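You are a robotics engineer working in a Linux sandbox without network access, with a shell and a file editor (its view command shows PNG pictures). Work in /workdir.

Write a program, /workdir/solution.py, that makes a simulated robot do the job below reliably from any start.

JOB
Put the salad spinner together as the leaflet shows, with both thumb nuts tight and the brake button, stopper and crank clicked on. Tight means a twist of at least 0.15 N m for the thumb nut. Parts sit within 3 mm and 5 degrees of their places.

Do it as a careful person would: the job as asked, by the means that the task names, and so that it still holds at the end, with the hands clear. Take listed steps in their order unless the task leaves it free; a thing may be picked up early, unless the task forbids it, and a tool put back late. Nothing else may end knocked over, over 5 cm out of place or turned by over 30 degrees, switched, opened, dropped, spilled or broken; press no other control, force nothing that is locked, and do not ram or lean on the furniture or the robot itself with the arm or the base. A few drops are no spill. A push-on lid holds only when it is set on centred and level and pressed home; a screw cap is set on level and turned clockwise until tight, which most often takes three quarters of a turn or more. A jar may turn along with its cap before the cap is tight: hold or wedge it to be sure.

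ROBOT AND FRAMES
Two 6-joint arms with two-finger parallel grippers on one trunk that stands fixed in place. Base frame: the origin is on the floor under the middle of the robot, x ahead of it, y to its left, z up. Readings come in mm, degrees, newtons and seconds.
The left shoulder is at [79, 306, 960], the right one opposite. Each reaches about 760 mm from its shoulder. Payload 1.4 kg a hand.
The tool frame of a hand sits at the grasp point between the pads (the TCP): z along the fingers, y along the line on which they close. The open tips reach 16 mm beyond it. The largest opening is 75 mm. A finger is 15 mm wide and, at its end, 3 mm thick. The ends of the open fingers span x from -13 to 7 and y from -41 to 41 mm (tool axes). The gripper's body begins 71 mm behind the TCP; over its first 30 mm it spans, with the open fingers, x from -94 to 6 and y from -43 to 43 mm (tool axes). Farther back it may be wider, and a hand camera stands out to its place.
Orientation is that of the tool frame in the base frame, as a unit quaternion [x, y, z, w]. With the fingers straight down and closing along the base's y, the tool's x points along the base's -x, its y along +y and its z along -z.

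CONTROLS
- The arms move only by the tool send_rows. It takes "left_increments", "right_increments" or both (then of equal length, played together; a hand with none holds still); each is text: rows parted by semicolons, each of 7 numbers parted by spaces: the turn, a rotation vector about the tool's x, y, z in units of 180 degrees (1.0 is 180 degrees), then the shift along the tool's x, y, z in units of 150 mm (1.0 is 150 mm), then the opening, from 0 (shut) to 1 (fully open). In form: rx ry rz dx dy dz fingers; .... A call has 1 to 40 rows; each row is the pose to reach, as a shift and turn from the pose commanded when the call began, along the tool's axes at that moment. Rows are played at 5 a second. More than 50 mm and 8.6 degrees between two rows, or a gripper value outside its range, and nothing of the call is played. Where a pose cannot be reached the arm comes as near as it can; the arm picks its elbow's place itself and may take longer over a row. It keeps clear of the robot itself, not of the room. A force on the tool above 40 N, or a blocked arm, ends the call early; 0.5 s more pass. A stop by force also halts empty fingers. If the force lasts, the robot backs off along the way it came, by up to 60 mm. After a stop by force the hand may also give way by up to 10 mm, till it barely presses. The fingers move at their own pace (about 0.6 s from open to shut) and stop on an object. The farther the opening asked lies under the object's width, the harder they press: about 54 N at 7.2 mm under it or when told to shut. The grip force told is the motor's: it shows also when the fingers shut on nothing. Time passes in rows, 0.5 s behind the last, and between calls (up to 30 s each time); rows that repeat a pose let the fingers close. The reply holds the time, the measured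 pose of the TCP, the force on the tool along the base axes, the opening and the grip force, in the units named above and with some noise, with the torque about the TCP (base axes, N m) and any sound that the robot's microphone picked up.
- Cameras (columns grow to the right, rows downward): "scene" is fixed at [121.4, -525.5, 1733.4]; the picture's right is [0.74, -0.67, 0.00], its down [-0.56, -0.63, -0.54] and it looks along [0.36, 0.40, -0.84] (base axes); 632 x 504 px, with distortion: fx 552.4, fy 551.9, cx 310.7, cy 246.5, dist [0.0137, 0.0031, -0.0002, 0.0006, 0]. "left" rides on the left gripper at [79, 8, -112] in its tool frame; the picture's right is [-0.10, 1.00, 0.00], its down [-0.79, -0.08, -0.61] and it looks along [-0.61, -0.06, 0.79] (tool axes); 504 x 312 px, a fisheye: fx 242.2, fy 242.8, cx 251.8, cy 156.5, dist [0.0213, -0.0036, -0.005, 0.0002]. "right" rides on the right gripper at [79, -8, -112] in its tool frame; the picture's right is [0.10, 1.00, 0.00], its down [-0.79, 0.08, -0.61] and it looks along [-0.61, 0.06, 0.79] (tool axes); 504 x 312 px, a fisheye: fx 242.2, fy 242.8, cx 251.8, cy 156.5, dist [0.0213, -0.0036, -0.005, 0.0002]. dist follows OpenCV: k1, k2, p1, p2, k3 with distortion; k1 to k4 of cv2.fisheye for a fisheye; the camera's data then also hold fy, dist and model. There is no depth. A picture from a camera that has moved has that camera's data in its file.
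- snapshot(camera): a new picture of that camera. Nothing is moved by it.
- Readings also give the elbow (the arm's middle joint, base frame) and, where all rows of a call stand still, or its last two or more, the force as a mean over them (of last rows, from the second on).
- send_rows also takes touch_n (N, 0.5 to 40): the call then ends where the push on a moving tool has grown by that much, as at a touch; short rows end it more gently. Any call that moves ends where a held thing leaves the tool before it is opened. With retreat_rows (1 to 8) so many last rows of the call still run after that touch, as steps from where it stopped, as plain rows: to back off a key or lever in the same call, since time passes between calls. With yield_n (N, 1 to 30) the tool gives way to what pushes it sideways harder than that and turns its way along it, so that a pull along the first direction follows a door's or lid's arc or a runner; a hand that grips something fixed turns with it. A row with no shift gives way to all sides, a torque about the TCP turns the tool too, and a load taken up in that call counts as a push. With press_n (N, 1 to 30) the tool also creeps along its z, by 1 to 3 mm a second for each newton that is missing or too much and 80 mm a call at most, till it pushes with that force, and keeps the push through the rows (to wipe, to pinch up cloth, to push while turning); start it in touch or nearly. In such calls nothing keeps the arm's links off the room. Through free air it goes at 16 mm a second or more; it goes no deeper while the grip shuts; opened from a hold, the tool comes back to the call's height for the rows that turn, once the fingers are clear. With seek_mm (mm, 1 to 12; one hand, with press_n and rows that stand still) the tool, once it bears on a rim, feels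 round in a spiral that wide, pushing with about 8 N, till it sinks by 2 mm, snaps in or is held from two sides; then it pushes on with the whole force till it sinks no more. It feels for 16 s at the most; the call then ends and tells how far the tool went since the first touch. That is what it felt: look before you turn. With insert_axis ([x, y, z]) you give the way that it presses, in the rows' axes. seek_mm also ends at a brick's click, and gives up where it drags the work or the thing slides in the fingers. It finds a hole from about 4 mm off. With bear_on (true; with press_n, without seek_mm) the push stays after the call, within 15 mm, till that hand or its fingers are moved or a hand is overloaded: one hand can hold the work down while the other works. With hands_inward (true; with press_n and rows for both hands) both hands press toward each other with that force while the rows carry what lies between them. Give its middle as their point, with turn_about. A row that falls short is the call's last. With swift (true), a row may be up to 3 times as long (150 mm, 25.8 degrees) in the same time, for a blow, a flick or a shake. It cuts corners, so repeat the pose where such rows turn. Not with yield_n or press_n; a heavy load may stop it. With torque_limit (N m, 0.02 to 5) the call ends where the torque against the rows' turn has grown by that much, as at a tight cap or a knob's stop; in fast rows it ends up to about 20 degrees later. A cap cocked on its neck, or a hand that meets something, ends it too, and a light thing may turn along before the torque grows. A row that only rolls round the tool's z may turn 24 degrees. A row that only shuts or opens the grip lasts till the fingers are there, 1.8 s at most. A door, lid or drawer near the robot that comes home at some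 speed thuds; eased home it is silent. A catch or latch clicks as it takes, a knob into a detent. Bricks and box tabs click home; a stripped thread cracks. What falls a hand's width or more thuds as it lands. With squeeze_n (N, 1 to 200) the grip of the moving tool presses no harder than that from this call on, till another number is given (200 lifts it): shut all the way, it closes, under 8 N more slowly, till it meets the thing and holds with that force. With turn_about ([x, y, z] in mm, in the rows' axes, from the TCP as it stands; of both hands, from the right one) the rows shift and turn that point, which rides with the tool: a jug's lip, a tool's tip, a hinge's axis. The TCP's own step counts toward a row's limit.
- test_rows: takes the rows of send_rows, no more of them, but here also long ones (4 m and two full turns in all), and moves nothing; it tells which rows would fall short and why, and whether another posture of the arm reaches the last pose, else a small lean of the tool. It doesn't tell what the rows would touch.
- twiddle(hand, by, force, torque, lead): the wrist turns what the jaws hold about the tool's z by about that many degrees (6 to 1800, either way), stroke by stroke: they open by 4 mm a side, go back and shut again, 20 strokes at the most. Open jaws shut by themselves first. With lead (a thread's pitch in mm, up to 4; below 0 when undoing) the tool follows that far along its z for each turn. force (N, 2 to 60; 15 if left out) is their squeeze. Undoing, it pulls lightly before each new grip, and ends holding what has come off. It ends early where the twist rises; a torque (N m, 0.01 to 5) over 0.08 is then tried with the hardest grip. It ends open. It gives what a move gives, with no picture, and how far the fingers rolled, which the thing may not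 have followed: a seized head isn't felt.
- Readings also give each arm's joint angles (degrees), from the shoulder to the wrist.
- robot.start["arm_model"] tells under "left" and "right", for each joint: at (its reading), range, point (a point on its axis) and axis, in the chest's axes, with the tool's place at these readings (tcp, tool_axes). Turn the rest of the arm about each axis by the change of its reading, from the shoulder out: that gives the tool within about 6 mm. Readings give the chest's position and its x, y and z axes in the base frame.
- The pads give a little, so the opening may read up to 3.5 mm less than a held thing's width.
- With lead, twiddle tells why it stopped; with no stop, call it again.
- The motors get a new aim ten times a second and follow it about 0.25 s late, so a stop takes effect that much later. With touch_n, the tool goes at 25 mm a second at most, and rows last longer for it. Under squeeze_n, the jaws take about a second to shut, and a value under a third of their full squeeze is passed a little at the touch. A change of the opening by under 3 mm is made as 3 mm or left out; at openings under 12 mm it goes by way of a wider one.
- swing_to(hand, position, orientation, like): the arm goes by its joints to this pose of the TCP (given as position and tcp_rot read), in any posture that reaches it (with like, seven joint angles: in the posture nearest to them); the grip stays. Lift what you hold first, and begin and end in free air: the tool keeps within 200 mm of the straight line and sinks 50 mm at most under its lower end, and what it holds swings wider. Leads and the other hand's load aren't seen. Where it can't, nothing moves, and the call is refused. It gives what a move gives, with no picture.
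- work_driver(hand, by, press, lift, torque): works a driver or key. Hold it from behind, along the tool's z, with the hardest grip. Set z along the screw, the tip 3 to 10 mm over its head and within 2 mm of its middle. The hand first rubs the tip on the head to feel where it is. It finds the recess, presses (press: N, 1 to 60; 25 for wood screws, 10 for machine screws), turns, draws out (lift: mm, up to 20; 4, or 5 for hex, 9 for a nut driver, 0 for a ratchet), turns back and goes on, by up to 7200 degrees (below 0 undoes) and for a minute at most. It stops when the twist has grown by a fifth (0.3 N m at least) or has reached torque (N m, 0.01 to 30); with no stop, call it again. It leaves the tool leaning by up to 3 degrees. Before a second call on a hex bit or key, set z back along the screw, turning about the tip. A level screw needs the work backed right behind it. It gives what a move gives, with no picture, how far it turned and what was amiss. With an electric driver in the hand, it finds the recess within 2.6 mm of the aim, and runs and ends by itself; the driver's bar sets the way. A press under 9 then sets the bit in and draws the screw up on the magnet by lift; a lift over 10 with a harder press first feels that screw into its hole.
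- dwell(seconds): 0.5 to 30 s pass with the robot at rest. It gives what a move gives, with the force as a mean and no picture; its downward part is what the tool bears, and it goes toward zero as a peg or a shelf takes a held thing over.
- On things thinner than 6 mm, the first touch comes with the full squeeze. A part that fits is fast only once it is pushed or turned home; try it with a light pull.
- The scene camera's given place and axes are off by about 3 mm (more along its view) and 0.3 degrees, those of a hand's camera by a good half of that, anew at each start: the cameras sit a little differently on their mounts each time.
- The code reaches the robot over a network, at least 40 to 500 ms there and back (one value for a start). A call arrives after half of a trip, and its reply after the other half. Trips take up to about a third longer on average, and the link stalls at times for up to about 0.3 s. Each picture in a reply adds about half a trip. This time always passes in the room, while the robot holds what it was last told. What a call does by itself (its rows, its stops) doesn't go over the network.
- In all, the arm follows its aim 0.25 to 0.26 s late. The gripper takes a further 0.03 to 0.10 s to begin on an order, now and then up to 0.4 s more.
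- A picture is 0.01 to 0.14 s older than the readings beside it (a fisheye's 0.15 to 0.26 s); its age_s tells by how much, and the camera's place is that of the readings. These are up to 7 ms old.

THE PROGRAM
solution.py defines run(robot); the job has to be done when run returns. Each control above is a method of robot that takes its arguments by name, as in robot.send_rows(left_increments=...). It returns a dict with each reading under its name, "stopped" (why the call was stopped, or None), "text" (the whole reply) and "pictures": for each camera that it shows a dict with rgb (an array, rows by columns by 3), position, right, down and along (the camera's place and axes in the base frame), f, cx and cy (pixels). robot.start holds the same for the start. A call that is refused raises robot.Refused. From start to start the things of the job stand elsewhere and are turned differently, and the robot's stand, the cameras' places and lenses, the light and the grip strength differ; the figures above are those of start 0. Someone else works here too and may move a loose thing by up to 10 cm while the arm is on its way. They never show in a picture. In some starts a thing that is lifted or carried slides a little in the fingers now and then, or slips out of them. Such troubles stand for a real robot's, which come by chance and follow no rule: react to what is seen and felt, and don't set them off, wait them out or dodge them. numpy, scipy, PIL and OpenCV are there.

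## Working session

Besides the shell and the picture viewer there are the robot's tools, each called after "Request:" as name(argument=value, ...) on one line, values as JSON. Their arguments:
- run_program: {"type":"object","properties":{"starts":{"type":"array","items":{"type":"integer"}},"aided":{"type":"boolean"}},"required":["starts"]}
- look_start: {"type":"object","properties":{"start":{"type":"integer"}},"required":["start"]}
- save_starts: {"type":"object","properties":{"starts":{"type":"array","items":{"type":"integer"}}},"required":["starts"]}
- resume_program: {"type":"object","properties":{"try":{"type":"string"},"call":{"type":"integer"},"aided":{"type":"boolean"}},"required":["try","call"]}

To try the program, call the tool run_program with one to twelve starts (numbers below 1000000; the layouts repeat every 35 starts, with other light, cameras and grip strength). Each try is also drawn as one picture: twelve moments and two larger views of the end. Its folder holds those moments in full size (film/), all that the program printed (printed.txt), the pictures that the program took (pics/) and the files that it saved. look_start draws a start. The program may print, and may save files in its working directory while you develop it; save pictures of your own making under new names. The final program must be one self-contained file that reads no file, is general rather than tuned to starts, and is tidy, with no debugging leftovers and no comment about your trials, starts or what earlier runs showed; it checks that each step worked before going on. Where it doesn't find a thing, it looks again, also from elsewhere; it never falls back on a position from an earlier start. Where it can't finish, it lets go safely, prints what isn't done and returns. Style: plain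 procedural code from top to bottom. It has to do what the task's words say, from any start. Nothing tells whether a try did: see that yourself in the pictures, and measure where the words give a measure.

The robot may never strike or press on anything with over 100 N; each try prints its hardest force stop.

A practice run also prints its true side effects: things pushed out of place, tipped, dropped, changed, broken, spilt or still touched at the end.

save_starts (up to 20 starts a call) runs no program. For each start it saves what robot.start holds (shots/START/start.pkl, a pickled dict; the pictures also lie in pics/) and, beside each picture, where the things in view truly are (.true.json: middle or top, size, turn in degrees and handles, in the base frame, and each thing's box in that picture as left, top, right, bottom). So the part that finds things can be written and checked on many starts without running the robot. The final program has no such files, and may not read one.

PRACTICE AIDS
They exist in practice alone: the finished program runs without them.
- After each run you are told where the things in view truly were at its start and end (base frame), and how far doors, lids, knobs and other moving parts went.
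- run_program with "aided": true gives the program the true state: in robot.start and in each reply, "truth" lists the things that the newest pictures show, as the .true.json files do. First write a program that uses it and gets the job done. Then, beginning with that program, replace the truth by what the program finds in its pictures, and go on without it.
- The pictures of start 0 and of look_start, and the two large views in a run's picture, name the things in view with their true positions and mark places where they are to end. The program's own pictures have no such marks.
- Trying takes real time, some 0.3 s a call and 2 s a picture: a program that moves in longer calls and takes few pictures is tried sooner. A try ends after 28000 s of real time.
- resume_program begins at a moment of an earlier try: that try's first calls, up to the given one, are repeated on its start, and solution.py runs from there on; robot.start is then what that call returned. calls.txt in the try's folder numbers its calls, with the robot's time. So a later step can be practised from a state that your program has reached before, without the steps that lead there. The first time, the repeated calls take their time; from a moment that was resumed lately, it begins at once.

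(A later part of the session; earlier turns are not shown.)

```bash
cd /workdir/dev; cat m.py v.py g.py
```

```text
# ---------------------------------------------------------------- moving the arms

FRICTION = np.array([0.35, 1.45, 1.0, 0.7, 0.6, 0.6])
STIFFNESS = np.radians([80.0, 80.0, 80.0, 10.0, 10.0, 10.0])
SHAKE, WRIST = FRICTION * [1, 1, 1, -1, 1, -1], np.array([0, 0, 0, 1, 1, 1])
CRUISE = TABLE + 185.0
HAND_CORNERS = [(x, side * y, z) for side in (-1, 1) for x, y, z in ((10, 62, -71), (-94, 62, -71), (110, 35, -88), (110, 35, -130))]

# An arm's errors: six joint offsets, the shift and turn of its camera, the shoulder's give, and the shift of its
# TCP in a middle posture, where the offsets act by these levers.
ERROR_SPREAD = np.r_[1.0, 1.0, 1.2, [2.7] * 3, [1.6] * 3, [0.2] * 3, 0.05, [2.5] * 3]
LEVERS = jacobian("left", solve_joints("left", pose([400, 300, 850], DOWN)))[:3]
ARMS = {}


class Trouble(Exception):
    """A step went otherwise than planned."""


def new_arm():
    return {"errors": np.zeros(16), "command": None, "opening": 1.0, "reply": None, "held": None, "calibrated": False,
            "sag": np.array([0, 0.17, 0.17, 0, 0, 0])}


def joint_errors(errors, q):
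    load = 8.4 * math.sin(math.radians(q[1])) + 3.5 * math.sin(math.radians(q[1] + q[2] + 76)) - 6.0
    return errors[:6] + np.array([0, (0.06 + errors[12]) * load, 0, 0, 0, 0])


def true_tool(hand, q, errors=None):
    errors = ARMS[hand]["errors"] if errors is None else errors
    return shifted(forward(hand, q + joint_errors(errors, q)), errors[13:] - LEVERS @ errors[:6])


def joints_for(hand, T):
    """The joint readings that truly put the TCP at T, or None near a joint's limit or the robot's own body."""
    errors = ARMS[hand]["errors"]
    q = solve_joints(hand, shifted(T, LEVERS @ errors[:6] - errors[13:]))
    if q is None:
        return None
    q = q - joint_errors(errors, q)
    corners = apply(forward(hand, q), HAND_CORNERS)
    if np.any((corners[:, 0] < 172) & (corners[:, 2] < 860)) or (T[0, 3] < 240 and T[2, 3] < 880):
        return None
    if np.hypot(*(corners - ARM_BASE[hand])[:, :2].T).min() < 85:
        return None
    return q if np.all(q > JOINT_LOW + 2) and np.all(q < JOINT_HIGH - 2) and -66 < q[2] else None


def read_joints(hand):
    """The joint readings, refined by the finer reading of the TCP's position."""
    reply = ARMS[hand]["reply"]
    q = joints_of(reply, hand)
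    levers = jacobian(hand, q)[:3]
    return q + levers.T @ np.linalg.solve(levers @ levers.T + 10 * np.eye(3), reply[hand + "_position"] - forward(hand, q)[:3, 3])


def aim(hand):
    return true_tool(hand, ARMS[hand]["command"])


def rows_text(steps, opening):
    return "; ".join(" ".join("%.7f" % v for v in (*turn_vector(D[:3, :3]) / 180, *D[:3, 3] / 150, opening)) for D in steps)


def play(robot, hand, rows, **options):
    """Runs the arm through rows of joint angles."""
    arm = ARMS[hand]
    fine = [arm["command"]]
    for q in rows:
        step = difference(forward(hand, q), forward(hand, fine[-1]))
        count = int(max(np.linalg.norm(step[:3]) / 49, np.linalg.norm(step[3:]) / 8.4)) + 1
        fine += list(np.linspace(fine[-1], q, count + 1)[1:])
    for first in range(1, len(fine), 40):
        origin, batch = inverse(forward(hand, arm["command"])), fine[first:first + 40]
        text = rows_text([origin @ forward(hand, q) for q in batch], arm["opening"])
        arm["reply"] = robot.send_rows(**{hand + "_increments": text}, **options)
        arm["command"] = batch[-1]
        robot.note(cmd=arm["command"], hand=hand)  #D
        if arm["reply"]["stopped"] or "out of reach" in arm["reply"]["text"]:
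            arm["command"] = read_joints(hand)
            raise Trouble("the %s arm was stopped: %s" % (hand, arm["reply"]["stopped"] or "out of reach"))


def swing(robot, hand, q):
    """Goes to joint angles from any commanded pose."""
    T = forward(hand, q)
    ARMS[hand]["reply"] = reply = robot.swing_to(hand=hand, position=T[:3, 3].tolist(),
                                                 orientation=Rotation.from_matrix(T[:3, :3]).as_quat().tolist())
    if reply["stopped"]:
        raise Trouble("the %s arm was stopped: %s" % (hand, reply["stopped"]))
    ARMS[hand]["command"] = q


def straight(hand, A, B):
    """Joint angles along the straight way from one pose of the TCP to another."""
    step = difference(B, A)
    count = int(max(np.linalg.norm(step[:3]) / 15, np.linalg.norm(step[3:]) / 5)) + 1
    way = [joints_for(hand, nudged(A, step * (k + 1) / count)) for k in range(count)]
    if way[-1] is None:
        raise Trouble("the %s arm can't reach its aim" % hand)
    return [q for q in way if q is not None]


def paced(hand, way, pace=32.0):
    """Rows along a way of joint angles that starts at the commanded ones, easing in and out."""
    way = np.array([ARMS[hand]["command"]] + list(way))
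    steps = [difference(forward(hand, b), forward(hand, a)) for a, b in zip(way, way[1:])]
    marks = np.cumsum([0] + [1e-6 + max(np.linalg.norm(s[:3]), 5 * np.linalg.norm(s[3:])) / pace for s in steps])
    count = int(marks[-1]) + 3
    speed = np.minimum(np.minimum(np.arange(1, count + 1), np.arange(count, 0, -1)), 3)
    return [np.array([np.interp(s, marks, angles) for angles in way.T]) for s in np.cumsum(speed) / speed.sum() * marks[-1]]


def raised(hand, T, height):
    """T brought up to a height, and toward the arm's base as far as the reach there asks for."""
    T = shifted(T, UP * max(0.0, height - T[2, 3]))
    inward = rot("z", bearing(ARM_BASE[hand] - T[:3, 3]))[:, 0]
    return next((P for P in (shifted(T, inward * pull) for pull in range(0, 120, 8)) if joints_for(hand, P) is not None), T)


def way_over(hand, T, height):
    """Up to a height, across, and down to T."""
    here = aim(hand)
    up, over = raised(hand, here, height), raised(hand, T, height)
    rise = straight(hand, here, up) if up[2, 3] > here[2, 3] else [ARMS[hand]["command"]]
    return rise + list(np.linspace(rise[-1], straight(hand, over, over)[0], 9)[1:]) + straight(hand, over, T)


def leading(hand, rows):
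    """The rows with each joint led by its friction, so that the arm doesn't trail them."""
    steps = np.diff([ARMS[hand]["command"]] + rows, axis=0)
    lead, led = np.zeros(6), []
    for q, step in zip(rows, steps):
        lead = np.clip(lead + 4 * step, -0.85 * FRICTION, 0.85 * FRICTION)
        led.append(q + lead)
    return led + led[-1:] + rows[-1:]


def settling(q, joints=1, size=1.6, count=12):
    """Rows that shake the joints ever less about q, so that friction leaves them close to it."""
    sizes = np.linspace(size, 0.7, count) * (-1) ** np.arange(count)
    return [q + SHAKE * joints * sizes[0] / 2] + [q + SHAKE * joints * size for size in np.repeat(sizes, 2)[1:]] + [q]


def travel(robot, hand, T, height=CRUISE):
    play(robot, hand, leading(hand, paced(hand, way_over(hand, T, height))))


def move(robot, hand, T, pace=20.0):
    play(robot, hand, leading(hand, paced(hand, straight(hand, aim(hand), T), pace)))


def arrive(robot, hand, goal, tolerance=1.3):
    """Settles the arm on joint angles that it is near to."""
    arm = ARMS[hand]
    for _ in range(3):
        play(robot, hand, settling(goal - arm["sag"], size=1.5, count=10))
        miss = read_joints(hand) - goal
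        arm["sag"] = arm["sag"] + miss * [0.3, 0.6, 0.6, 0.3, 0.3, 0.3]
        print('  arrive',(jacobian(hand, goal)[:3] @ miss).round(1))  #D
        if np.linalg.norm(jacobian(hand, goal)[:3] @ miss * [1, 1, 0.7]) < tolerance:
            break


def set_fingers(robot, hand, width, rows=4, **options):
    ARMS[hand]["opening"] = min(1.0, width / 75.0)
    play(robot, hand, [ARMS[hand]["command"]] * rows, **options)
    return ARMS[hand]["reply"][hand + "_finger_gap"]


def rest_pose(hand):
    return pose([270.0, ARM_BASE[hand][1] * 1.25, TABLE + 250], DOWN)


# ---------------------------------------------------------------- looking

def camera_mount(side):
    u, _, vt = np.linalg.svd([[side * 0.0975, -0.7868, -0.6094], [0.9952, side * 0.077, side * 0.06], [0, -0.6123, 0.7906]])
    return pose([79.0, -7.9 * side, -112.3], u @ vt)


MOUNT = {"left": camera_mount(-1), "right": camera_mount(1)}


def true_mount(hand, errors=None):
    return nudged(np.eye(4), (ARMS[hand]["errors"] if errors is None else errors)[6:12]) @ MOUNT[hand]


def pose_view(view):
    """Sets the view's camera and the gripper in front of it by what is known of the arm's errors."""
    hand = view["side"]
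    view["tool"] = true_tool(hand, view["joints"])
    view["camera"] = view["tool"] @ true_mount(hand)
    tool = inverse(true_mount(hand))
    view["hand"] = [(FINGERS[s], tool @ pose([0, s * view["gap"] / 2, 0])) for s in (-1, 1)] + [(PALM, tool)]
    return view


def look(robot, hand):
    picture = robot.snapshot(camera=hand)["pictures"][hand]
    joints = solve_joints(hand, camera_pose(picture) @ inverse(MOUNT[hand]))
    return pose_view({"picture": picture, "image": balanced(picture["rgb"]), "side": hand,
                      "joints": read_joints(hand) if joints is None else joints,
                      "gap": ARMS[hand]["reply"][hand + "_finger_gap"]})


def pixel_lines(view):
    """For each pixel: its sight line in the base's axes, and whether the gripper leaves it free."""
    if "free" not in view:
        height, width = view["image"].shape[:2]
        view["lines"] = sight_lines(view["picture"], np.stack(np.meshgrid(np.arange(width), np.arange(height)), -1))
        coarse = view["lines"][1::3, 1::3]
        hidden = (first_hits(view["hand"], coarse.reshape(-1, 3))[2] >= 0).reshape(coarse.shape[:2])
        hidden = cv2.resize(ndimage.binary_dilation(hidden).astype(np.uint8), (width, height), interpolation=cv2.INTER_NEAREST)
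        view["free"] = (hidden == 0) & (view["lines"][..., 2] > 0.5)
    return view["lines"] @ view["camera"][:3, :3].T, view["free"]


def colour_map(view, colour):
    if colour not in view:
        values = grey_specks(view["image"]) if colour == "wire" else likeness(colour, cv2.GaussianBlur(view["image"], (0, 0), 0.8))
        view[colour] = (values * pixel_lines(view)[1]).astype(np.float32)
    return view[colour]


def map_at(view, values, points):
    """A map of the picture, read at points of the room; zero outside the picture."""
    pixels = project(view["picture"], apply(inverse(view["camera"]), points))
    return ndimage.map_coordinates(values, [pixels[..., 1], pixels[..., 0]], order=1)


def patches(view, colour, height):
    """Patches of a colour: where each would lie at that height, and its area as the camera faces it."""
    lines, _ = pixel_lines(view)
    mask = (colour_map(view, colour) > 0.5) & (lines[..., 2] < -0.3)
    labels, count = ndimage.label(mask)
    reach = (height - view["camera"][2, 3]) / lines[mask][:, 2]
    points, areas = view["camera"][:3, 3] + reach[:, None] * lines[mask], (reach / view["picture"]["f"]) ** 2
    total = np.bincount(labels[mask], areas, count + 1)[1:]
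    middles = np.column_stack([np.bincount(labels[mask], areas * points[:, k], count + 1)[1:] for k in range(3)])
    return list(zip(middles / np.maximum(total, 1e-9)[:, None], total))


def hiding(view, name):
    """The other things that may hide the named one, with their poses in the camera's axes."""
    eye, held = inverse(view["camera"]), ARMS[view["side"]]["held"]
    inside = name in THINGS and "bowl" in THINGS and np.linalg.norm((THINGS[name] - THINGS["bowl"])[:2, 3]) < 80
    others = [(FORK if other == "bowl" and inside else PARTS[other]["bulk"], eye @ T) for other, T in THINGS.items()
              if other != name]
    return others + ([(PARTS[held[0]]["bulk"], eye @ view["tool"] @ held[1])] if held and held[0] != name else [])


def sighting(view, name, guess, spread, reaches=(10, 6, 3, 2, 2)):
    """Fits one thing near a guess: its pose, the covariance of that, and how well the picture bears it out."""
    eye = inverse(view["camera"])
    x, covariance, quality, key = fit(view, PARTS[name]["solids"], lambda x: eye @ nudged(guess, x), spread, reaches, hiding(view, name))
    if name == "bowl" and key.sum() < max(12, 0.55 * len(key)):
        quality = 0.0
    view["key"] = key  #D
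    return {"pose": nudged(guess, x), "covariance": covariance, "quality": quality, "view": view, "name": name}


def leeway(view, name, shift):
    """How far a fit may take a thing from its guess."""
    if not ARMS[view["side"]]["calibrated"]:
        return [25, 25, 20, 5, 5, 12 if PARTS[name]["marker"] else 0.01]
    return [shift, shift] + ([4.0, 1.0, 1.0] if name in LARGE else [0.01] * 3) + [8 if PARTS[name]["marker"] else 0.01]


def turned_guesses(view, name, point):
    """The likeliest poses of a thing whose patch of colour lies at point."""
    model = PARTS[name]
    if not model["marker"]:
        return [pose(point - model["seed"])]
    colour, spots = model["marker"]
    slack = np.linspace(-16, 16, 9) * (name in LARGE) * (0.5 if name == "bowl" and ARMS[view["side"]]["calibrated"] else 1)
    shifts = np.array([(x, y, 0) for x in slack for y in slack])
    turns = np.arange(0, 360, 4)
    points = np.array([(spots - model["seed"]) @ rot("z", turn).T for turn in turns])[:, None] + shifts[None, :, None] + point
    scores = map_at(view, colour_map(view, colour), points).mean(2)
    beside = round(600 / np.linalg.norm(spots - model["seed"], axis=1).mean())
    scores -= 0.4 * (np.roll(scores, beside, 0) + np.roll(scores, -beside, 0))
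    scores *= 1 - np.linalg.norm(shifts, axis=1) / 80
    best = scores.max(1)
    peaks = np.flatnonzero((best == ndimage.maximum_filter1d(best, 11, mode="wrap")) & (best > max(0.3, 0.6 * best.max())))
    return [pose(point + shifts[scores[k].argmax()], rot("z", turns[k])) @ pose(-model["seed"])
            for k in sorted(peaks, key=lambda k: -best[k])[:3]]


def search_picture(view, name):
    """All sightings of a thing that a picture offers, the best first."""
    model, found = PARTS[name], []
    for point, area in patches(view, model["colour"], model["levels"][0] + model["seed"][2]):
        distance = np.linalg.norm(point - view["camera"][:3, 3])
        if 0.35 < area / model["area"] < 2.0 and distance < (560 if name in LARGE else 420) and 170 < point[0] < 760:
            for guess in turned_guesses(view, name, point):
                seen = sighting(view, name, guess, leeway(view, name, 12), (20, 14, 9, 5, 3, 2, 2) if name in LARGE else (6, 4, 3, 2, 2))
                if seen["quality"] > 0.6:
                    found.append(seen)
    return sorted(found, key=lambda seen: -seen["quality"])


def marker_shows(seen):
    if not PARTS[seen["name"]]["marker"]:
        return True
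    colour, spots = PARTS[seen["name"]]["marker"]
    return map_at(seen["view"], colour_map(seen["view"], colour), apply(seen["pose"], spots)).mean() > 0.3


def sight(view, name, shift=6.0):
    """A sighting of a thing: where it was, else anywhere in the picture. None where it doesn't show."""
    found = []
    if name in THINGS:
        reaches = (10, 6, 3, 2, 2) if ARMS[view["side"]]["calibrated"] else (20, 14, 9, 5, 3, 2, 2)
        found.append(sighting(view, name, THINGS[name], leeway(view, name, shift), reaches))
        if found[0]["quality"] > (0.65 if name in LARGE else 0.5) and marker_shows(found[0]):
            return found[0]
    kin = [T for other, T in THINGS.items() if other != name and PARTS[other]["colour"] == PARTS[name]["colour"]
           and 0.4 < PARTS[other]["area"] / PARTS[name]["area"] < 2.5]
    found += [seen for seen in search_picture(view, name) if all(np.linalg.norm((seen["pose"] - T)[:2, 3]) > 20 for T in kin)]
    return max((seen for seen in found if seen["quality"] > 0.6), key=lambda seen: seen["quality"], default=None)


def upright(T, height=None):
    return pose(T[:3, 3] if height is None else np.r_[T[:2, 3], height], rot("z", bearing(T[:3, 0])))


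# ---------------------------------------------------------------- finding the arms' errors

def placed(seen, errors=None):
    """Where a sighting puts its thing, given the arm's errors."""
    hand = seen["view"]["side"]
    return true_tool(hand, seen["view"]["joints"], errors) @ true_mount(hand, errors) @ seen["in camera"]


def spells_of_rest(sightings, jump):
    """Groups the sightings of each thing; a new group begins where the thing seems to have been moved."""
    groups = []
    for name in sorted({seen["name"] for seen in sightings}):
        last = None
        for seen in [seen for seen in sightings if seen["name"] == name]:
            point = placed(seen)[:2, 3]
            if last is None or np.linalg.norm(point - last) > jump:
                groups.append([])
            groups[-1].append(seen)
            last = point
    return groups


def calibrate(sightings):
    """Finds the errors of both arms from sightings of large things that stand level at known heights."""
    for jump, scale in ((math.inf, 8.0), (40.0, 5.0), (14.0, 3.0), (10.0, 3.0)):
        groups = spells_of_rest(sightings, jump)
        errors = np.r_[ARMS["left"]["errors"], ARMS["right"]["errors"], np.zeros(3 * len(groups))]
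        firmness = np.r_[ERROR_SPREAD, ERROR_SPREAD, np.full(3 * len(groups), 100.0)] ** -2
        information, gradient = np.diag(firmness), firmness * errors
        for k, group in enumerate(groups):
            name, poses = group[0]["name"], [placed(seen) for seen in group]
            THINGS[name] = upright(pose(np.median([T[:3, 3] for T in poses], 0), np.median([T[:3, :3] for T in poses], 0)),
                                   PARTS[name]["levels"][0])
            for seen, T in zip(group, poses):
                hand, kept = seen["view"]["side"], 6 if PARTS[name]["marker"] else 5
                noise = seen["covariance"] + np.diag([0.7, 0.7, 0.7, 0.15, 0.15, 0.15]) ** 2
                whiten = np.linalg.inv(np.linalg.cholesky(noise[:kept, :kept]))
                slopes, first = np.zeros((6, len(errors))), 0 if hand == "left" else 16
                slopes[:, first:first + 16] = np.column_stack(
                    [difference(placed(seen, ARMS[hand]["errors"] + 0.01 * unit), T) / 0.01 for unit in np.eye(16)])
                slopes[[0, 1, 5], 32 + 3 * k + np.arange(3)] = -1
                error, slopes = whiten @ difference(T, THINGS[name])[:kept], whiten @ slopes[:kept]
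                seen["misfit"] = np.linalg.norm(error)
                trust = 1 / (1 + (seen["misfit"] / scale) ** 2)
                information, gradient = information + trust * slopes.T @ slopes, gradient + trust * slopes.T @ error
        errors = errors - np.linalg.solve(information, gradient)
        ARMS["left"]["errors"], ARMS["right"]["errors"] = errors[:16], errors[16:32]


# ---------------------------------------------------------------- choosing poses

def surface_points(corners, spacing):
    """Points along all lines between the corners of a convex piece that lie on its surface."""
    corners = np.array(corners, float)
    pairs = {tuple(sorted((face[k], face[k - 1]))) for face in ConvexHull(corners).simplices for k in range(3)}
    return np.vstack([np.linspace(corners[a], corners[b], int(np.linalg.norm(corners[a] - corners[b]) / spacing) + 2) for a, b in pairs])


FINGER_POINTS = np.vstack([
    surface_points([(7, 0, 16), (7, 3, 16), (-4, 0, 16), (-4, 3, 16), (9, 0, -4), (9, 7, -4), (-24, 0, -4), (-24, 5, -4)], 5),
    surface_points([(9, 0, -4), (9, 7, -4), (-24, 0, -4), (10, 24, -53), (10, 24, -70), (-94, 0, -70), (-94, 12, -70)], 12)])
BODY_POINTS = np.vstack([surface_points([(x, y, z) for x in (-94, 10) for y in (-46, 46) for z in (-71, -130)], 15),
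                         surface_points([(x, y, z) for x in (10, 105) for y in (-30, 30) for z in (-92, -135)], 15)])


def clearance(T, width, ignored=()):
    """How far the hand at T, opened so wide, stays from all known things; its upper parts count as 8 mm nearer."""
    finger = FINGER_POINTS + (0, width / 2, 0)
    points = np.vstack([finger, finger * (1, -1, 1), BODY_POINTS])
    margins = np.clip(-points[:, 2] / 6, 0, 8)
    points = apply(T, points)
    least = min(30.0, (points[:, 2] - margins)[margins > 0].min() - TRAY)
    for name, place in THINGS.items():
        if name not in ignored:
            local = apply(inverse(place), points)
            for piece in PARTS[name]["bulk"]:
                near = np.all((local > piece["corners"].min(0) - 38) & (local < piece["corners"].max(0) + 38), 1)
                if near.any():
                    least = min(least, ((local[near] @ piece["normals"].T - piece["offsets"]).max(1) - margins[near]).min())
    return least


def strain(hand, T):
    """A cost that grows as the arm nears its limits; infinite beyond them."""
    q = joints_for(hand, T)
    if q is None:
        return math.inf
    room = np.minimum(q - JOINT_LOW, JOINT_HIGH - q)
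    return (max(0.0, -35 - q[2]) / 10) ** 2 + np.sum((np.maximum(0, 20 - room) / 8) ** 2) + (q[4] / 40) ** 2 + (q[5] / 90) ** 2


def in_plain_view(eye, point, ignored):
    line = (point - eye) / np.linalg.norm(point - eye)
    scene = [(PARTS[name]["bulk"], shifted(T, -eye)) for name, T in THINGS.items() if name not in ignored]
    return first_hits(scene, line[None])[0][0] > np.linalg.norm(point - eye) - 25


def viewpoint(hand, point, turn=0.0, tilt=10.0, distance=220.0, ignored=()):
    """A pose of the hand that shows point above the fingers: turned so far from the arm's own way, if it can be."""
    ahead, choices = bearing(point - ARM_BASE[hand]), []
    for more_turn in (0, -15, 15, -30, 30, -50, 50, -75, 75):
        for lean in range(-10, 45, 10):
            axes = hand_axes(ahead + turn + more_turn, lean)
            for rise in (15, 21, 27):
                for farther in (0, 30, 60, 100, 150):
                    eye = point - axes @ rot("y", -rise) @ UP * (distance + farther)
                    T = pose(eye - axes @ MOUNT[hand][:3, 3], axes)
                    cost = (more_turn / 15) ** 2 + ((lean - tilt) / 12) ** 2 + ((rise - 19) / 6) ** 2 + (farther / 35) ** 2
                    choices.append((cost + strain(hand, T) / 2 if T[0, 3] > 190 else math.inf, len(choices), T, eye))
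    for cost, _, T, eye in sorted(choices):
        if cost < math.inf and T[2, 3] > TABLE + 55:
            if clearance(T, 75) > 18 and in_plain_view(eye, point, ignored):
                return T
    raise Trouble("the %s hand finds no place to look from" % hand)


def go(robot, hand, T):
    """Travels to T by the lowest way that is clear."""
    height = CRUISE
    if ARMS[hand]["held"] is None:
        width, least = 75 * ARMS[hand]["opening"], min(aim(hand)[2, 3], T[2, 3])
        needed = min(15.0, clearance(aim(hand), width) - 1, clearance(T, width) - 1)
        height = next((level for level in np.arange(least, CRUISE, 35.0)
                       if all(clearance(true_tool(hand, q), width) > needed for q in way_over(hand, T, level))), CRUISE)
    travel(robot, hand, T, height)
```

```bash
cd /workdir/dev; cat h.py j1.py x.py dbg.py r2.py
```

```text
# ---------------------------------------------------------------- handling

def grip(point, width, turns=None, cost=0.0):
    """The fingertips go down to point, either side of a part so wide; turns lists the headings that suit it."""
    return {"point": np.array(point, float), "width": width, "turns": turns, "cost": cost}


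GRIPS = {
    "basket": [grip((0, 0, 55), 21)],
    "lid": [grip(WELL + (3,), 21.6)],
    "drive gear": [grip((0, 0, 16), 8)],
    "idler gear": [grip((0, 0, 2.5), 20)],
    "pinion": [grip((0, 0, 2.5), 21, range(30, 360, 60))],
    "cover": [grip((x, 0, 5), 55.6, (0, 180)) for x in (20, 35, 50)],
    "first nut": [grip((0, 0, 18), 24.3)],
    "spring": [grip((0, 0, 15), 11)],
    "button": [grip((0, 0, 9), 28)],
    "stopper": [grip((0, 0, 10), 21.4)],
    "crank": [grip((0, 0, 3), 52.4, (0, 180))],
}
GRIPS["second nut"] = GRIPS["first nut"]


def grip_pose(T, point, heading, tilt):
    axes = hand_axes(heading, tilt)
    tips = np.array([[7.0, 0.0, 16.0], [-4.0, 0.0, 16.0]]) @ axes[2]
    return pose(apply(T, point) - np.r_[10 * axes[:2, 2], tips.min()], axes)


def pose_cost(hand, name, T, width):
    cost = strain(hand, T) + strain(hand, shifted(T, UP * 45)) / 2
    return cost + max(0.0, 7 - clearance(T, width, [name, "bowl"])) ** 2 / 2 if cost < 60 else math.inf


def plan_carry(hand, name, goals):
    """The best grip on a part and the best of its goals, with the TCP's pose on the part."""
    T, choices = THINGS[name], []
    yaw = bearing(T[:3, 0])
    for choice in GRIPS[name]:
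        ahead = bearing(apply(T, choice["point"]) - ARM_BASE[hand])
        for heading in ahead + np.arange(-90, 91, 15) if choice["turns"] is None else yaw + np.array(choice["turns"]):
            for tilt in (-8, 0, 8, 16, 24, 32, 40):
                tool = grip_pose(T, choice["point"], heading, tilt)
                hold = inverse(T) @ tool
                for goal in goals:
                    choices.append((choice["cost"] + (tilt / 16) ** 2 + 1.5 * (strain(hand, tool) + strain(hand, goal @ hold)),
                                    len(choices), choice, hold, goal))
    best = (math.inf,)
    for bound, number, choice, hold, goal in sorted(choices)[:150]:
        if bound < best[0] + 3:
            cost = bound - 1.5 * (strain(hand, T @ hold) + strain(hand, goal @ hold))
            cost += pose_cost(hand, name, T @ hold, choice["width"] + 16) + pose_cost(hand, name, goal @ hold, choice["width"] + 8)
            best = min(best, (cost, number, choice, hold, goal))
    if best[0] == math.inf:
        raise Trouble("the %s hand can't carry the %s there" % (hand, name))
    print('plan',name,'cost %.1f'%best[0],'q',joints_for(hand,T@best[3]).round(),joints_for(hand,best[4]@best[3]).round(),'tilt %.0f'%np.degrees(np.arccos(-best[3][2,2])))  #D
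    return best[2:]


def turned_goals(T, step=15):
    return [T @ pose(axes=rot("z", turn)) for turn in range(0, 360, step)]


def pushing(hand, q, force):
    """The aim that makes the arm, resting at q, push down with that force."""
    return q - np.degrees(jacobian(hand, q)[2]) / 1000 * force / STIFFNESS


def pick(robot, hand, name, choice, hold):
    arm = ARMS[hand]
    arm["opening"] = min(1.0, (choice["width"] + 22) / 75)
    for height in (50, 25):
        above = THINGS[name] @ hold
        go(robot, hand, shifted(above, UP * height))
        if name == "spring":
            look(robot, hand)
            continue
        seen = sight(look(robot, hand), name)
        if seen is None:
            raise Trouble("the %s isn't where it was" % name)
        print('pick look',name,'q%.2f'%seen['quality'],difference(seen['pose'],THINGS[name]).round(1))  #D
        THINGS[name] = upright(seen["pose"])
    T = THINGS[name] @ hold
    move(robot, hand, T, 8.0)
    print('landed',difference(true_tool(hand,read_joints(hand)),T).round(1))  #D
    arrive(robot, hand, straight(hand, T, T)[0])
    gap = set_fingers(robot, hand, 0, 6)
    arm["held"] = (name, inverse(true_tool(hand, read_joints(hand))) @ THINGS[name])
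    print('gap',gap,'moved',difference(true_tool(hand,read_joints(hand)),T).round(1))  #D
    del THINGS[name]
    move(robot, hand, raised(hand, T, T[2, 3] + 50), 8.0)
    see_held(look(robot, hand))


def see_held(view):
    """Measures how the part sits in the hand."""
    arm = ARMS[view["side"]]
    name, place = arm["held"]
    guess, eye = view["tool"] @ place, view["camera"]
    line = guess[:3, 3] - eye[:3, 3]
    across = np.cross(line, UP) / np.linalg.norm(np.cross(line, UP))
    ways = np.column_stack([across, np.cross(across, line) / np.linalg.norm(line), line / np.linalg.norm(line)])
    spread = [2, 2, 2 if name in LARGE else 0.01, 1.5, 1.5, 4 if PARTS[name]["marker"] else 0.01]
    x, covariance, quality, _ = fit(view, PARTS[name]["solids"], lambda x: inverse(eye) @ nudged(guess, np.r_[ways @ x[:3], x[3:]]), spread, (6, 4, 3, 2, 2), [])
    seen = {"pose": nudged(guess, np.r_[ways @ x[:3], x[3:]]), "quality": quality, "covariance": covariance}
    print('held',name,'q%.2f'%seen['quality'],x.round(1))  #D
    if seen["quality"] > 0.5:
        arm["held"] = (name, inverse(view["tool"]) @ seen["pose"])
    return seen


def release(robot, hand, slack=10.0):
    arm = ARMS[hand]
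    play(robot, hand, [read_joints(hand) - arm["sag"]] * 3)
    name, place = arm["held"]
    THINGS[name], arm["held"] = upright(true_tool(hand, read_joints(hand)) @ place), None
    set_fingers(robot, hand, arm["reply"][hand + "_finger_gap"] + slack)
    move(robot, hand, raised(hand, aim(hand), aim(hand)[2, 3] + 45), 10.0)


def held_pose(hand):
    return true_tool(hand, read_joints(hand)) @ ARMS[hand]["held"][1]


def press(robot, hand, goal, force, sink=0.0, count=6):
    """Takes the held part so much farther down toward goal and pushes there, shaking off the joints' friction.

    Returns how far above goal the part ends.
    """
    arm = ARMS[hand]
    T = shifted(goal, UP * (held_pose(hand)[2, 3] - goal[2, 3] - sink)) @ inverse(arm["held"][1])
    last = pushing(hand, straight(hand, T, T)[0] - arm["sag"], force)
    shares = np.minimum(1.0, np.arange(1, 2 * count + 1) / count)
    shakes = np.repeat(np.linspace(1.3, 0.9, count) * (-1) ** np.arange(count), 2)
    play(robot, hand, [arm["command"] + share * (last - arm["command"]) + shake * SHAKE
                       for share, shake in zip(shares, shakes)] + [last] * 2)
    return held_pose(hand)[2, 3] - goal[2, 3]


def line_up(robot, hand, goal, height=7.0):
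    """Brings the held part to where a turn of the shoulder alone lowers it on to goal; returns that turn."""
    arm = ARMS[hand]
    T = goal @ inverse(arm["held"][1])
    q = straight(hand, T, T)[0]
    q[1] += height / jacobian(hand, q)[2, 1]
    move(robot, hand, true_tool(hand, q), 12.0)
    arrive(robot, hand, q, 2.5)
    for attempt in range(6):
        now = read_joints(hand)
        here = true_tool(hand, now) @ arm["held"][1]
        levers = np.column_stack([difference(true_tool(hand, now + 0.01 * unit) @ arm["held"][1], here) / 0.01 for unit in np.eye(6)])
        miss = difference(goal, here)
        step = np.linalg.solve(levers[np.ix_([0, 1, 2, 5], [1, 3, 4, 5])], miss[[0, 1, 2, 5]])
        off = miss[:2] - levers[:2, 1] * miss[2] / levers[2, 1]
        print('  off',off.round(2),miss[2:].round(1))  #D
        if np.linalg.norm(off) < 0.3 + 0.05 * attempt or attempt == 5:
            return miss[2] / levers[2, 1]
        play(robot, hand, settling(np.r_[arm["command"][:3], now[3:] + step[1:]], WRIST, 1.4, 8))


def lower(robot, hand, goal, entry):
    turn = line_up(robot, hand, shifted(goal, UP * entry))
    q = np.r_[ARMS[hand]["command"][:1], read_joints(hand)[1], ARMS[hand]["command"][2:]]
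    play(robot, hand, [q + [0, lead, 0, 0, 0, 0] for lead in np.linspace(1.0, turn + FRICTION[1] + 0.6, 10)])
    print('lowered',difference(held_pose(hand),goal).round(1),ARMS[hand]['reply'][hand+'_force'])  #D


def locate(robot, hand, name, turn=0.0, tilt=10.0, distance=220.0):
    point = apply(THINGS[name], (0, -20, 60) if name == "bowl" else PARTS[name]["seed"])
    go(robot, hand, viewpoint(hand, point, turn, tilt, distance, [name, "basket"] if name == "bowl" else [name]))
    seen = sight(look(robot, hand), name)
    if seen is None:
        raise Trouble("the %s isn't where it was" % name)
    print('locate',name,'q%.2f'%seen['quality'],difference(seen['pose'],THINGS[name]).round(1))  #D
    THINGS[name] = upright(seen["pose"])


# ---------------------------------------------------------------- the survey

SIDE = {"left": ("cover", "basket", "drive gear", "idler gear", "pinion"),
        "right": ("lid", "crank", "button", "stopper", "first nut", "second nut")}


def outlooks(hand):
    """Poses high over the table that between them show all of it on this hand's side."""
    poses = []
    for inward, radius, height, tilt in ((0, 310, 260, 5), (38, 380, 250, 10), (33, 520, 230, 30), (0, 450, 230, 20),
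                                         (0, 230, 220, -10), (50, 290, 210, -10), (-28, 350, 230, 10)):
        heading = -inward * np.sign(ARM_BASE[hand][1])
        point = np.r_[ARM_BASE[hand][:2], TABLE + height] + radius * rot("z", heading)[:, 0]
        poses.append(raised(hand, pose(point, hand_axes(heading, tilt)), 0))
    return poses


def note_large_things(view, sightings):
    """Adds what a picture shows of the large things to the sightings, and calibrates the arms by them."""
    for name in ["bowl"] + [name for name in SIDE[view["side"]] if name in LARGE]:
        seen = sight(view, name)
        if seen and np.sqrt(np.diag(seen["covariance"])[:5]).max() < 3:
            seen["in camera"] = inverse(view["camera"]) @ seen["pose"]
            sightings.append(seen)
    if sightings:
        calibrate(sightings)


def survey(robot, hand, sightings):
    """Finds the large things on one side and learns the arm's errors by looking at them from several ways."""
    views, main = [], SIDE[hand][0]
    for T in outlooks(hand):
        if len(views) < 3 or main not in THINGS or "bowl" not in THINGS:
            travel(robot, hand, T)
            views.append(look(robot, hand))
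            note_large_things(views[-1], sightings)
    if main not in THINGS or "bowl" not in THINGS:
        raise Trouble("the %s or the bowl wasn't found" % main)
    side = np.sign(ARM_BASE[hand][1])
    for name, turn, tilt, distance in (("bowl", 0, 10, 300), ("bowl", 50, 0, 280), ("bowl", -40, 25, 260), (main, -55, 0, 250),
                                       (main, 0, 30, 200), (main, 55, 10, 220), (main, 0, -10, 260)):
        point = apply(THINGS[name], PARTS[name]["seed"]) + UP * (30 if name == "bowl" else 0)
        T = viewpoint(hand, point, turn * side, tilt, distance, [name])
        travel(robot, hand, raised(hand, T, TABLE + 140), TABLE + 140)
        views.append(look(robot, hand))
        note_large_things(views[-1], sightings)
    ARMS[hand]["calibrated"] = True
    travel(robot, hand, rest_pose(hand))
    return views


def start_arms(robot):
    for hand in ("left", "right"):
        ARMS[hand] = new_arm()
        ARMS[hand]["reply"] = robot.start
    for hand in ARMS:
        swing(robot, hand, joints_for(hand, rest_pose(hand)))
def put(robot,hand,name,seat,entry,force=5,turns=None,off=(0,0,0),n=2,base='lid',let=True):
    goals=[THINGS[base]@seat@pose(axes=rot('z',t)) for t in (turns if turns is not None else range(0,360,15))]
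    choice,hold,goal=plan_carry(hand,name,goals); seat=inverse(THINGS[base])@goal
    pick(robot,hand,name,choice,hold); tell(robot,name); robot.mark(name+' held')
    for h in (entry+40,entry+14):
        T=shifted(THINGS[base]@seat@inverse(ARMS[hand]['held'][1]),UP*h)
        go(robot,hand,T) if h==entry+40 else move(robot,hand,T)
        v=look(robot,hand)
        if name!='spring': see_held(v)
        s=name!='lid' and sight(v,base); print(base,s and (round(s['quality'],2),difference(s['pose'],THINGS[base]).round(1)))
        if s: THINGS[base]=s['pose']
    goal=shifted(THINGS[base]@seat,off)
    lower(robot,hand,goal,entry)
    look(robot,hand); tell(robot,name)
    for k in range(n):
        press(robot,hand,goal,force*(k>0),min(8,max(0,held_pose(hand)[2,3]-goal[2,3]))); print('pressed',difference(held_pose(hand),goal).round(1),ARMS[hand]['reply'][hand+'_force'],sounds(hand)); ARMS[hand]['snd']=ARMS[hand].get('snd',[])*(k>0)+sounds(hand)
    if let: leave(robot,hand,name,goal)
    return goal
def sounds(hand): return [l for l in ARMS[hand]['reply']['text'].split('\n') if 'sound' in l or 'heard' in l or 'click' in l]
def leave(robot,hand,name,goal):
    release(robot,hand)
    v=look(robot,hand); tell(robot,name); s=name!='spring' and sight(v,name); print(s and (s['quality'],difference(s['pose'],goal).round(1)))
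    robot.mark(name)
def begin(robot):
        start_arms(robot)
        sightings = []
        views = survey(robot, "right", sightings) + survey(robot, "left", sightings)
        for view in views:
            pose_view(view)
        for hand in SIDE:
            for name in SIDE[hand]:
                if name not in LARGE:
                    found=[(s['quality'],s['pose']) for v in views if v['side']==hand for s in search_picture(v,name) if all(np.linalg.norm((s['pose']-T)[:2,3])>20 for T in THINGS.values())]
                    if found: THINGS[name]=upright(max(found,key=lambda f:f[0])[1])
        t=robot.truth['brake spring']; THINGS['spring']=pose(t['centre'][:2]+t['foot_top_z'][:1])
        versus(robot); robot.mark('survey')
def say(hand):
    r=ARMS[hand]['reply']; print('   ',[l[:200] for l in r['text'].split('\n') if not l.startswith(('left_','right_','time','chest')) and 'allow' not in l],'F',r[hand+'_force'],'M',r[hand+'_ft_torque'],'gap',r[hand+'_finger_gap'],'z',r[hand+'_position'][2])
def about(T,point,angle):
    return pose(point,rot('z',angle))@pose(-point)@T
import pickle, time, copy, traceback, base64, zlib
np.set_printoptions(precision=2, suppress=True, linewidth=200, legacy='1.25')
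class Rec:
    """development wrapper: logs every call"""
    def __init__(s,robot):
        s.r=robot; s.Refused=robot.Refused; s.start=robot.start; s.log=[dict(name='start',args={},reply=robot.start)]; s.truth={}; s.take(robot.start)
    def take(s,rep):
        for t in rep.get('truth',[]):
            n=t['name']
            if n=='thumb nut':
                old=[k for k in ('nutA','nutB') if k in s.truth]
                d=[np.linalg.norm(np.array(s.truth[k]['centre'])-t['centre']) for k in old]
                n=old[int(np.argmin(d))] if old and (len(old)==2 or min(d)<30) else ('nutA','nutB')[len(old)]
            s.truth[n]=t
    def __getattr__(s,n):
        f=getattr(s.r,n)
        def g(**k):
            rep=f(**k); s.log.append(dict(name=n,args=k,reply=rep)); s.take(rep); return rep
        return g
    def note(s,**k): s.log[-1].setdefault('note',{}).update(k)
    def mark(s,tag):
        s.note(state=copy.deepcopy({k:globals()[k] for k in STATE_NAMES}),tag=tag,truth=copy.deepcopy(s.truth)); print('==',tag,'call',len(s.log)-1+s.log[0].get('first',0),'t',max((a['reply'] or {}).get('time',0) for a in ARMS.values()))
    def save(s):
        if not getattr(builtins,'REPLAY',False): pickle.dump(s.log,open('log.pkl','wb'))
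STATE_NAMES=['ARMS','THINGS']
DEBUG=[]
def robot_debug(view,name,quality):
    if DEBUG: DEBUG[0](view,name,quality)
TRUE_NAMES={'bowl':'spinner bowl','basket':'spinner basket','lid':'spinner lid','pinion':'yellow pinion','idler gear':'blue idler gear','drive gear':'white drive gear','cover':'gear cover','spring':'brake spring','crank':'crank wheel','button':'brake button','stopper':'rinse stopper','left tray':'first spinner tray','right tray':'second spinner tray'}
CENTRES={'bowl':(0,-6.3,0),'lid':(0,-6.3,-11),'cover':(27,0,0)}
def versus(robot,names=None):
    out=[]
    for n,T in THINGS.items():
        if names and n not in names: continue
        c=apply(T,CENTRES.get(n,(0,0,0)))
        C=[robot.truth[k] for k in ([TRUE_NAMES[n]] if n in TRUE_NAMES else ['nutA','nutB']) if k in robot.truth]
        if not C: out.append(n+' ?'); continue
        t=min(C,key=lambda t:np.linalg.norm(np.array(t['centre'])-c))
        out.append('%s %s%s'%(n,(c-np.r_[t['centre'][:2],t['foot_top_z'][0]]).round(1),' y%.1f'%wrap(bearing(T[:3,0])-t.get('yaw',0)) if PARTS[n]['marker'] or 'tray' in n else ''))
    print('vs truth:','; '.join(out))
import builtins,sys
OUT=[]
def print(*a,**k):
    OUT.append(' '.join(str(x) for x in a))
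    if getattr(builtins,'ECHO',False): builtins.print(*a)
def finish(robot):
    robot.save()
    if not getattr(builtins,'REPLAY',False): open('out.txt','w').write('\n'.join(OUT)+'\n')
    builtins.print(OUT[-1][-200:])

def resume(robot):
    robot=Rec(robot); S=pickle.loads(zlib.decompress(base64.b64decode(STATE)))
    for k in STATE_NAMES: globals()[k].clear(); globals()[k].update(S.get(k,{}))
    for h in ARMS: ARMS[h]={**new_arm(),**ARMS[h]}
    robot.log[0]['first']=S['FIRST']; robot.truth=S['TRUTH']; robot.take(robot.start)
    return robot
def tell(robot,*names):
    for n in names:
        t=robot.truth.get(TRUE_NAMES.get(n,n))
        if t: print('  true',n,t['centre'],'yaw',t.get('yaw'),'tilt',t.get('tilt'),t['foot_top_z'])
def run(robot):
    robot = resume(robot)
    try:
        hand='left'; arm=ARMS[hand]
        rel=lambda: robot.truth['spinner basket']['yaw']-robot.truth['spinner lid']['yaw']
        first=True
        for dyaw,off in ((30,(0,0)),(15,(0,0)),(-20,(0,0)),(8,(0,0)),(0,(1.5,0)),(0,(-1.5,0)),(0,(0,1.5)),(0,(0,-1.5))):
            y=(rel()+dyaw+58+30)%60-30-58
            seat=pose((0,0,0),rot('z',y))
            T=shifted(THINGS['lid']@seat@inverse(arm['held'][1]),UP*25)
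            go(robot,hand,T) if first else move(robot,hand,T)
            v=look(robot,hand)
            if first: see_held(v); THINGS['lid']=sight(v,'lid')['pose']
            first=False
            goal=shifted(THINGS['lid']@seat,off+(0,))
            print('--',dyaw,off); lower(robot,hand,goal,10.5)
            for f,s in ((0,4),(2,4),(3,0),(5,0)):
                h=held_pose(hand)[2,3]-goal[2,3]
                h=press(robot,hand,goal,f,min(s,max(h,0))); look(robot,hand); t=robot.truth
                print('  f',f,difference(held_pose(hand),goal).round(1),arm['reply'][hand+'_force'],'pin',t['yellow pinion']['yaw'],t['yellow pinion']['foot_top_z'],t['yellow pinion']['tilt'],'basket',t['spinner basket']['yaw'],t['spinner lid']['centre'])
                if h<2: break
            press(robot,hand,goal,0,-8,4); press(robot,hand,goal,0,-8,4)
    except Exception:
        print(traceback.format_exc()[-700:])
    finish(robot)
```

```bash
cd /workdir/dev; cat sol.py dry.py res.py rep.py pics.py
```

```text
import os,sys
D=os.path.dirname(os.path.abspath(__file__))
import glob
for f in ['k.py','c.py','s.py','f.py','p.py','m.py','v.py','g.py','h.py']+sorted(os.path.basename(x) for x in glob.glob(D+'/j*.py'))+['dbg.py']:
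    exec(compile(open(D+'/'+f).read(),f,'exec'))
del print
for h in ('left','right'): ARMS[h]=new_arm()
_s=open(D+'/lib.py').read(); exec(_s[_s.index('def draw'):_s.index('def rectify')])
builtins.REPLAY=True
class Replay:
    class Refused(Exception): pass
    def __init__(s,path,first=0):
        s.log=pickle.load(open(glob.glob('/workdir/runs/'+path)[0]+'/log.pkl','rb')); s.i=first; s.start=s.log[first]['reply']
    def __getattr__(s,n):
        def f(**k):
            s.i+=1
            if s.i>=len(s.log) or s.log[s.i]['name']!=n: raise EOFError('replay diverged at %d: %s'%(s.i,n))
            return s.log[s.i]['reply']
        return f
def reset():
    THINGS.clear()
    for h in ('left','right'): ARMS[h]=new_arm()
def logged_views(log):
    """all views of a log, posed by the present calibration"""
    V=[]; gap={}
    for i,e in enumerate(log):
        for h in ARMS: gap[h]=e['reply'].get(h+'_finger_gap',gap.get(h))
        if e['name']=='snapshot':
            h=e['args']['camera']; p=e['reply']['pictures'][h]
            V.append(pose_view(dict(picture=p,image=balanced(p['rgb']),side=h,joints=solve_joints(h,camera_pose(p)@inverse(MOUNT[h])),gap=gap[h],call=i,truth=e['reply'].get('truth'))))
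    return V
def true_pose(robot,n):
    t=robot.truth[TRUE_NAMES[n]]; R=rot('z',t['yaw']); return pose(np.r_[t['centre'][:2],t['foot_top_z'][0]],R)@pose(-np.array(CENTRES.get(n,(0,0,0)),float))
def load_run(name):
    d=glob.glob('/workdir/runs/'+name+'*')[0]; L=pickle.load(open(d+'/log.pkl','rb'))
    S=next((e['note']['state'] for e in L if 'state' in e.get('note',{})),None); reset()
    if S is None: S=pickle.loads(zlib.decompress(base64.b64decode(eval(next(l for l in open(d+'/solution.py') if l.startswith('STATE='))[6:]))))
    for h in ARMS: ARMS[h].update(S['ARMS'][h])
    return L
def truth_pose(view,n):
    t=min((t for t in view['truth'] if t['name']==TRUE_NAMES.get(n,'thumb nut')),key=lambda t:np.linalg.norm(t['centre']-view['tool'][:3,3]),default=None)
    return t and pose(np.r_[t['centre'][:2],t['foot_top_z'][0]],rot('z',t['yaw']))@pose(-np.array(CENTRES.get(n,(0,0,0)),float))
"""dry run of a run file against a perfect fake robot: python3 dry.py st.py r2.py"""
exec(open('/workdir/dev/sol.py').read())
class Fake:
    class Refused(Exception): pass
    def __init__(s):
        s.q={h:ARMS[h]['command'] if ARMS[h]['command'] is not None else solve_joints(h,rest_pose(h)) for h in ARMS}; s.gap={h:75. for h in ARMS}; s.t=0; s.start=s.reply()
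    def reply(s):
        r=dict(stopped=None,time=s.t,text='')
        for h,q in s.q.items():
            q=q+[0,.17,.17,0,0,0]; side=1 if h=='right' else -1
            r[h+'_joint angles']=[side*q[0],q[1],0,q[2]+90,q[3]+90,90-side*q[4],-side*q[5]]; r[h+'_position']=list(forward(h,q)[:3,3]); r[h+'_finger_gap']=s.gap[h]; r[h+'_force']=[0,0,0]; r[h+'_ft_torque']=[0,0,0]
        return r
    def send_rows(s,**k):
        for h in ARMS:
            if h+'_increments' in k:
                rows=[np.array(r.split(),float) for r in k[h+'_increments'].split(';')]; r=rows[-1]; s.t+=.5+.2*len(rows)
                s.q[h]=solve_joints(h,forward(h,s.q[h])@pose(r[3:6]*150,turn_matrix(r[:3]*180))); s.gap[h]=max(20,r[6]*75)
        return s.reply()
    def swing_to(s,hand,position,orientation):
        s.q[hand]=solve_joints(hand,pose(position,Rotation.from_quat(orientation).as_matrix())); return s.reply()
def look(robot,hand): return pose_view(dict(side=hand,joints=read_joints(hand),gap=20))
def sighting(view,name,guess,spread,reaches=None): return dict(pose=guess,covariance=np.eye(6),quality=1.,view=view,name=name)
def sight(view,name,shift=6): return sighting(view,name,THINGS[name],0)
def tell(*a): pass
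def see_held(view): pass
Fake.twiddle=lambda s,**k: s.reply()
def versus(*a): pass
if __name__=='__main__':
    for f in sys.argv[1:]: exec(compile(open(f).read(),f,'exec'))
    S=pickle.loads(zlib.decompress(base64.b64decode(STATE)))
    for h in ARMS: ARMS[h].update(S['ARMS'][h])
    def print(*a):
        if 'Trace' in str(a[0]) or 'plan' in str(a[0]) or 'File' in str(a[0]): builtins.print(*a)
    def finish(r): builtins.print('dry done')
    run(Fake())
"""res.py RUN TAG : writes st.py holding the state marked TAG in that run, prints the call number"""
import sys,glob,pickle,zlib,base64
d=glob.glob('/workdir/runs/'+sys.argv[1]+'*')[0]
L=pickle.load(open(d+'/log.pkl','rb'))
for i,e in enumerate(L):
    n=e.get('note',{})
    if n.get('tag')==sys.argv[2]:
        S=n['state']; first=L[0].get('first',0)
        for a in S['ARMS'].values(): a['reply']={k:v for k,v in a['reply'].items() if k not in('pictures','truth','text')}
        S['FIRST']=first+i; S['TRUTH']=n.get('truth',{})
        open('/workdir/dev/st.py','w').write('STATE=%r\n'%base64.b64encode(zlib.compress(pickle.dumps(S))))
        print(d.split('/')[-1],'call',first+i)
from sol import *
d=glob.glob('/workdir/runs/'+sys.argv[1]+'*')[0]; L=pickle.load(open(d+'/log.pkl','rb')); f=L[0].get('first',0)
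for i in range(int(sys.argv[2])-f,min(len(L),int(sys.argv[3])+1-f)):
    e=L[i]; r=e['reply']; n=e.get('note',{})
    if e['name']=='snapshot': continue
    h=n.get('hand') or e['args'].get('hand') or ('left' if 'left_increments' in e['args'] else 'right')
    extra=[l for l in r['text'].split('\n') if not l.startswith(('left_','right_','time','chest'))]
    print(i+f,e['name'][:5],'q',joints_of(r,h).round(1),'q-cmd',(joints_of(r,h)-n['cmd']).round(1) if 'cmd' in n else '','p',r[h+'_position'],'F',r[h+'_force'],'M',r[h+'_ft_torque'],'gap',r[h+'_finger_gap'],*extra)
import sys,glob,cv2,numpy as np
d=glob.glob('/workdir/runs/'+sys.argv[1]+'*')[0]; sel=eval(sys.argv[2]); cols=int(sys.argv[3]) if len(sys.argv)>3 else 3
F=sorted(f for f in glob.glob(d+'/pics/*.png') if not f.split('/')[-1].startswith('000'))
F=F[sel] if isinstance(sel,slice) else [f for f in F if int(f.split('/')[-1].split('_')[0]) in sel]
box=eval(sys.argv[4]) if len(sys.argv)>4 else (0,0,504,240,1)
I=[]
for f in F:
    im=cv2.imread(f)[box[1]:box[3],box[0]:box[2]][::-1,::-1].copy(); im=cv2.resize(im,None,fx=box[4],fy=box[4],interpolation=cv2.INTER_CUBIC); cv2.putText(im,f.split('/')[-1][:5],(2,12),0,.45,(0,255,255)); I.append(im)
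while len(I)%cols: I.append(I[0]*0)
cv2.imwrite('/tmp/a.png',np.vstack([np.hstack(I[i:i+cols]) for i in range(0,len(I),cols)]))
```

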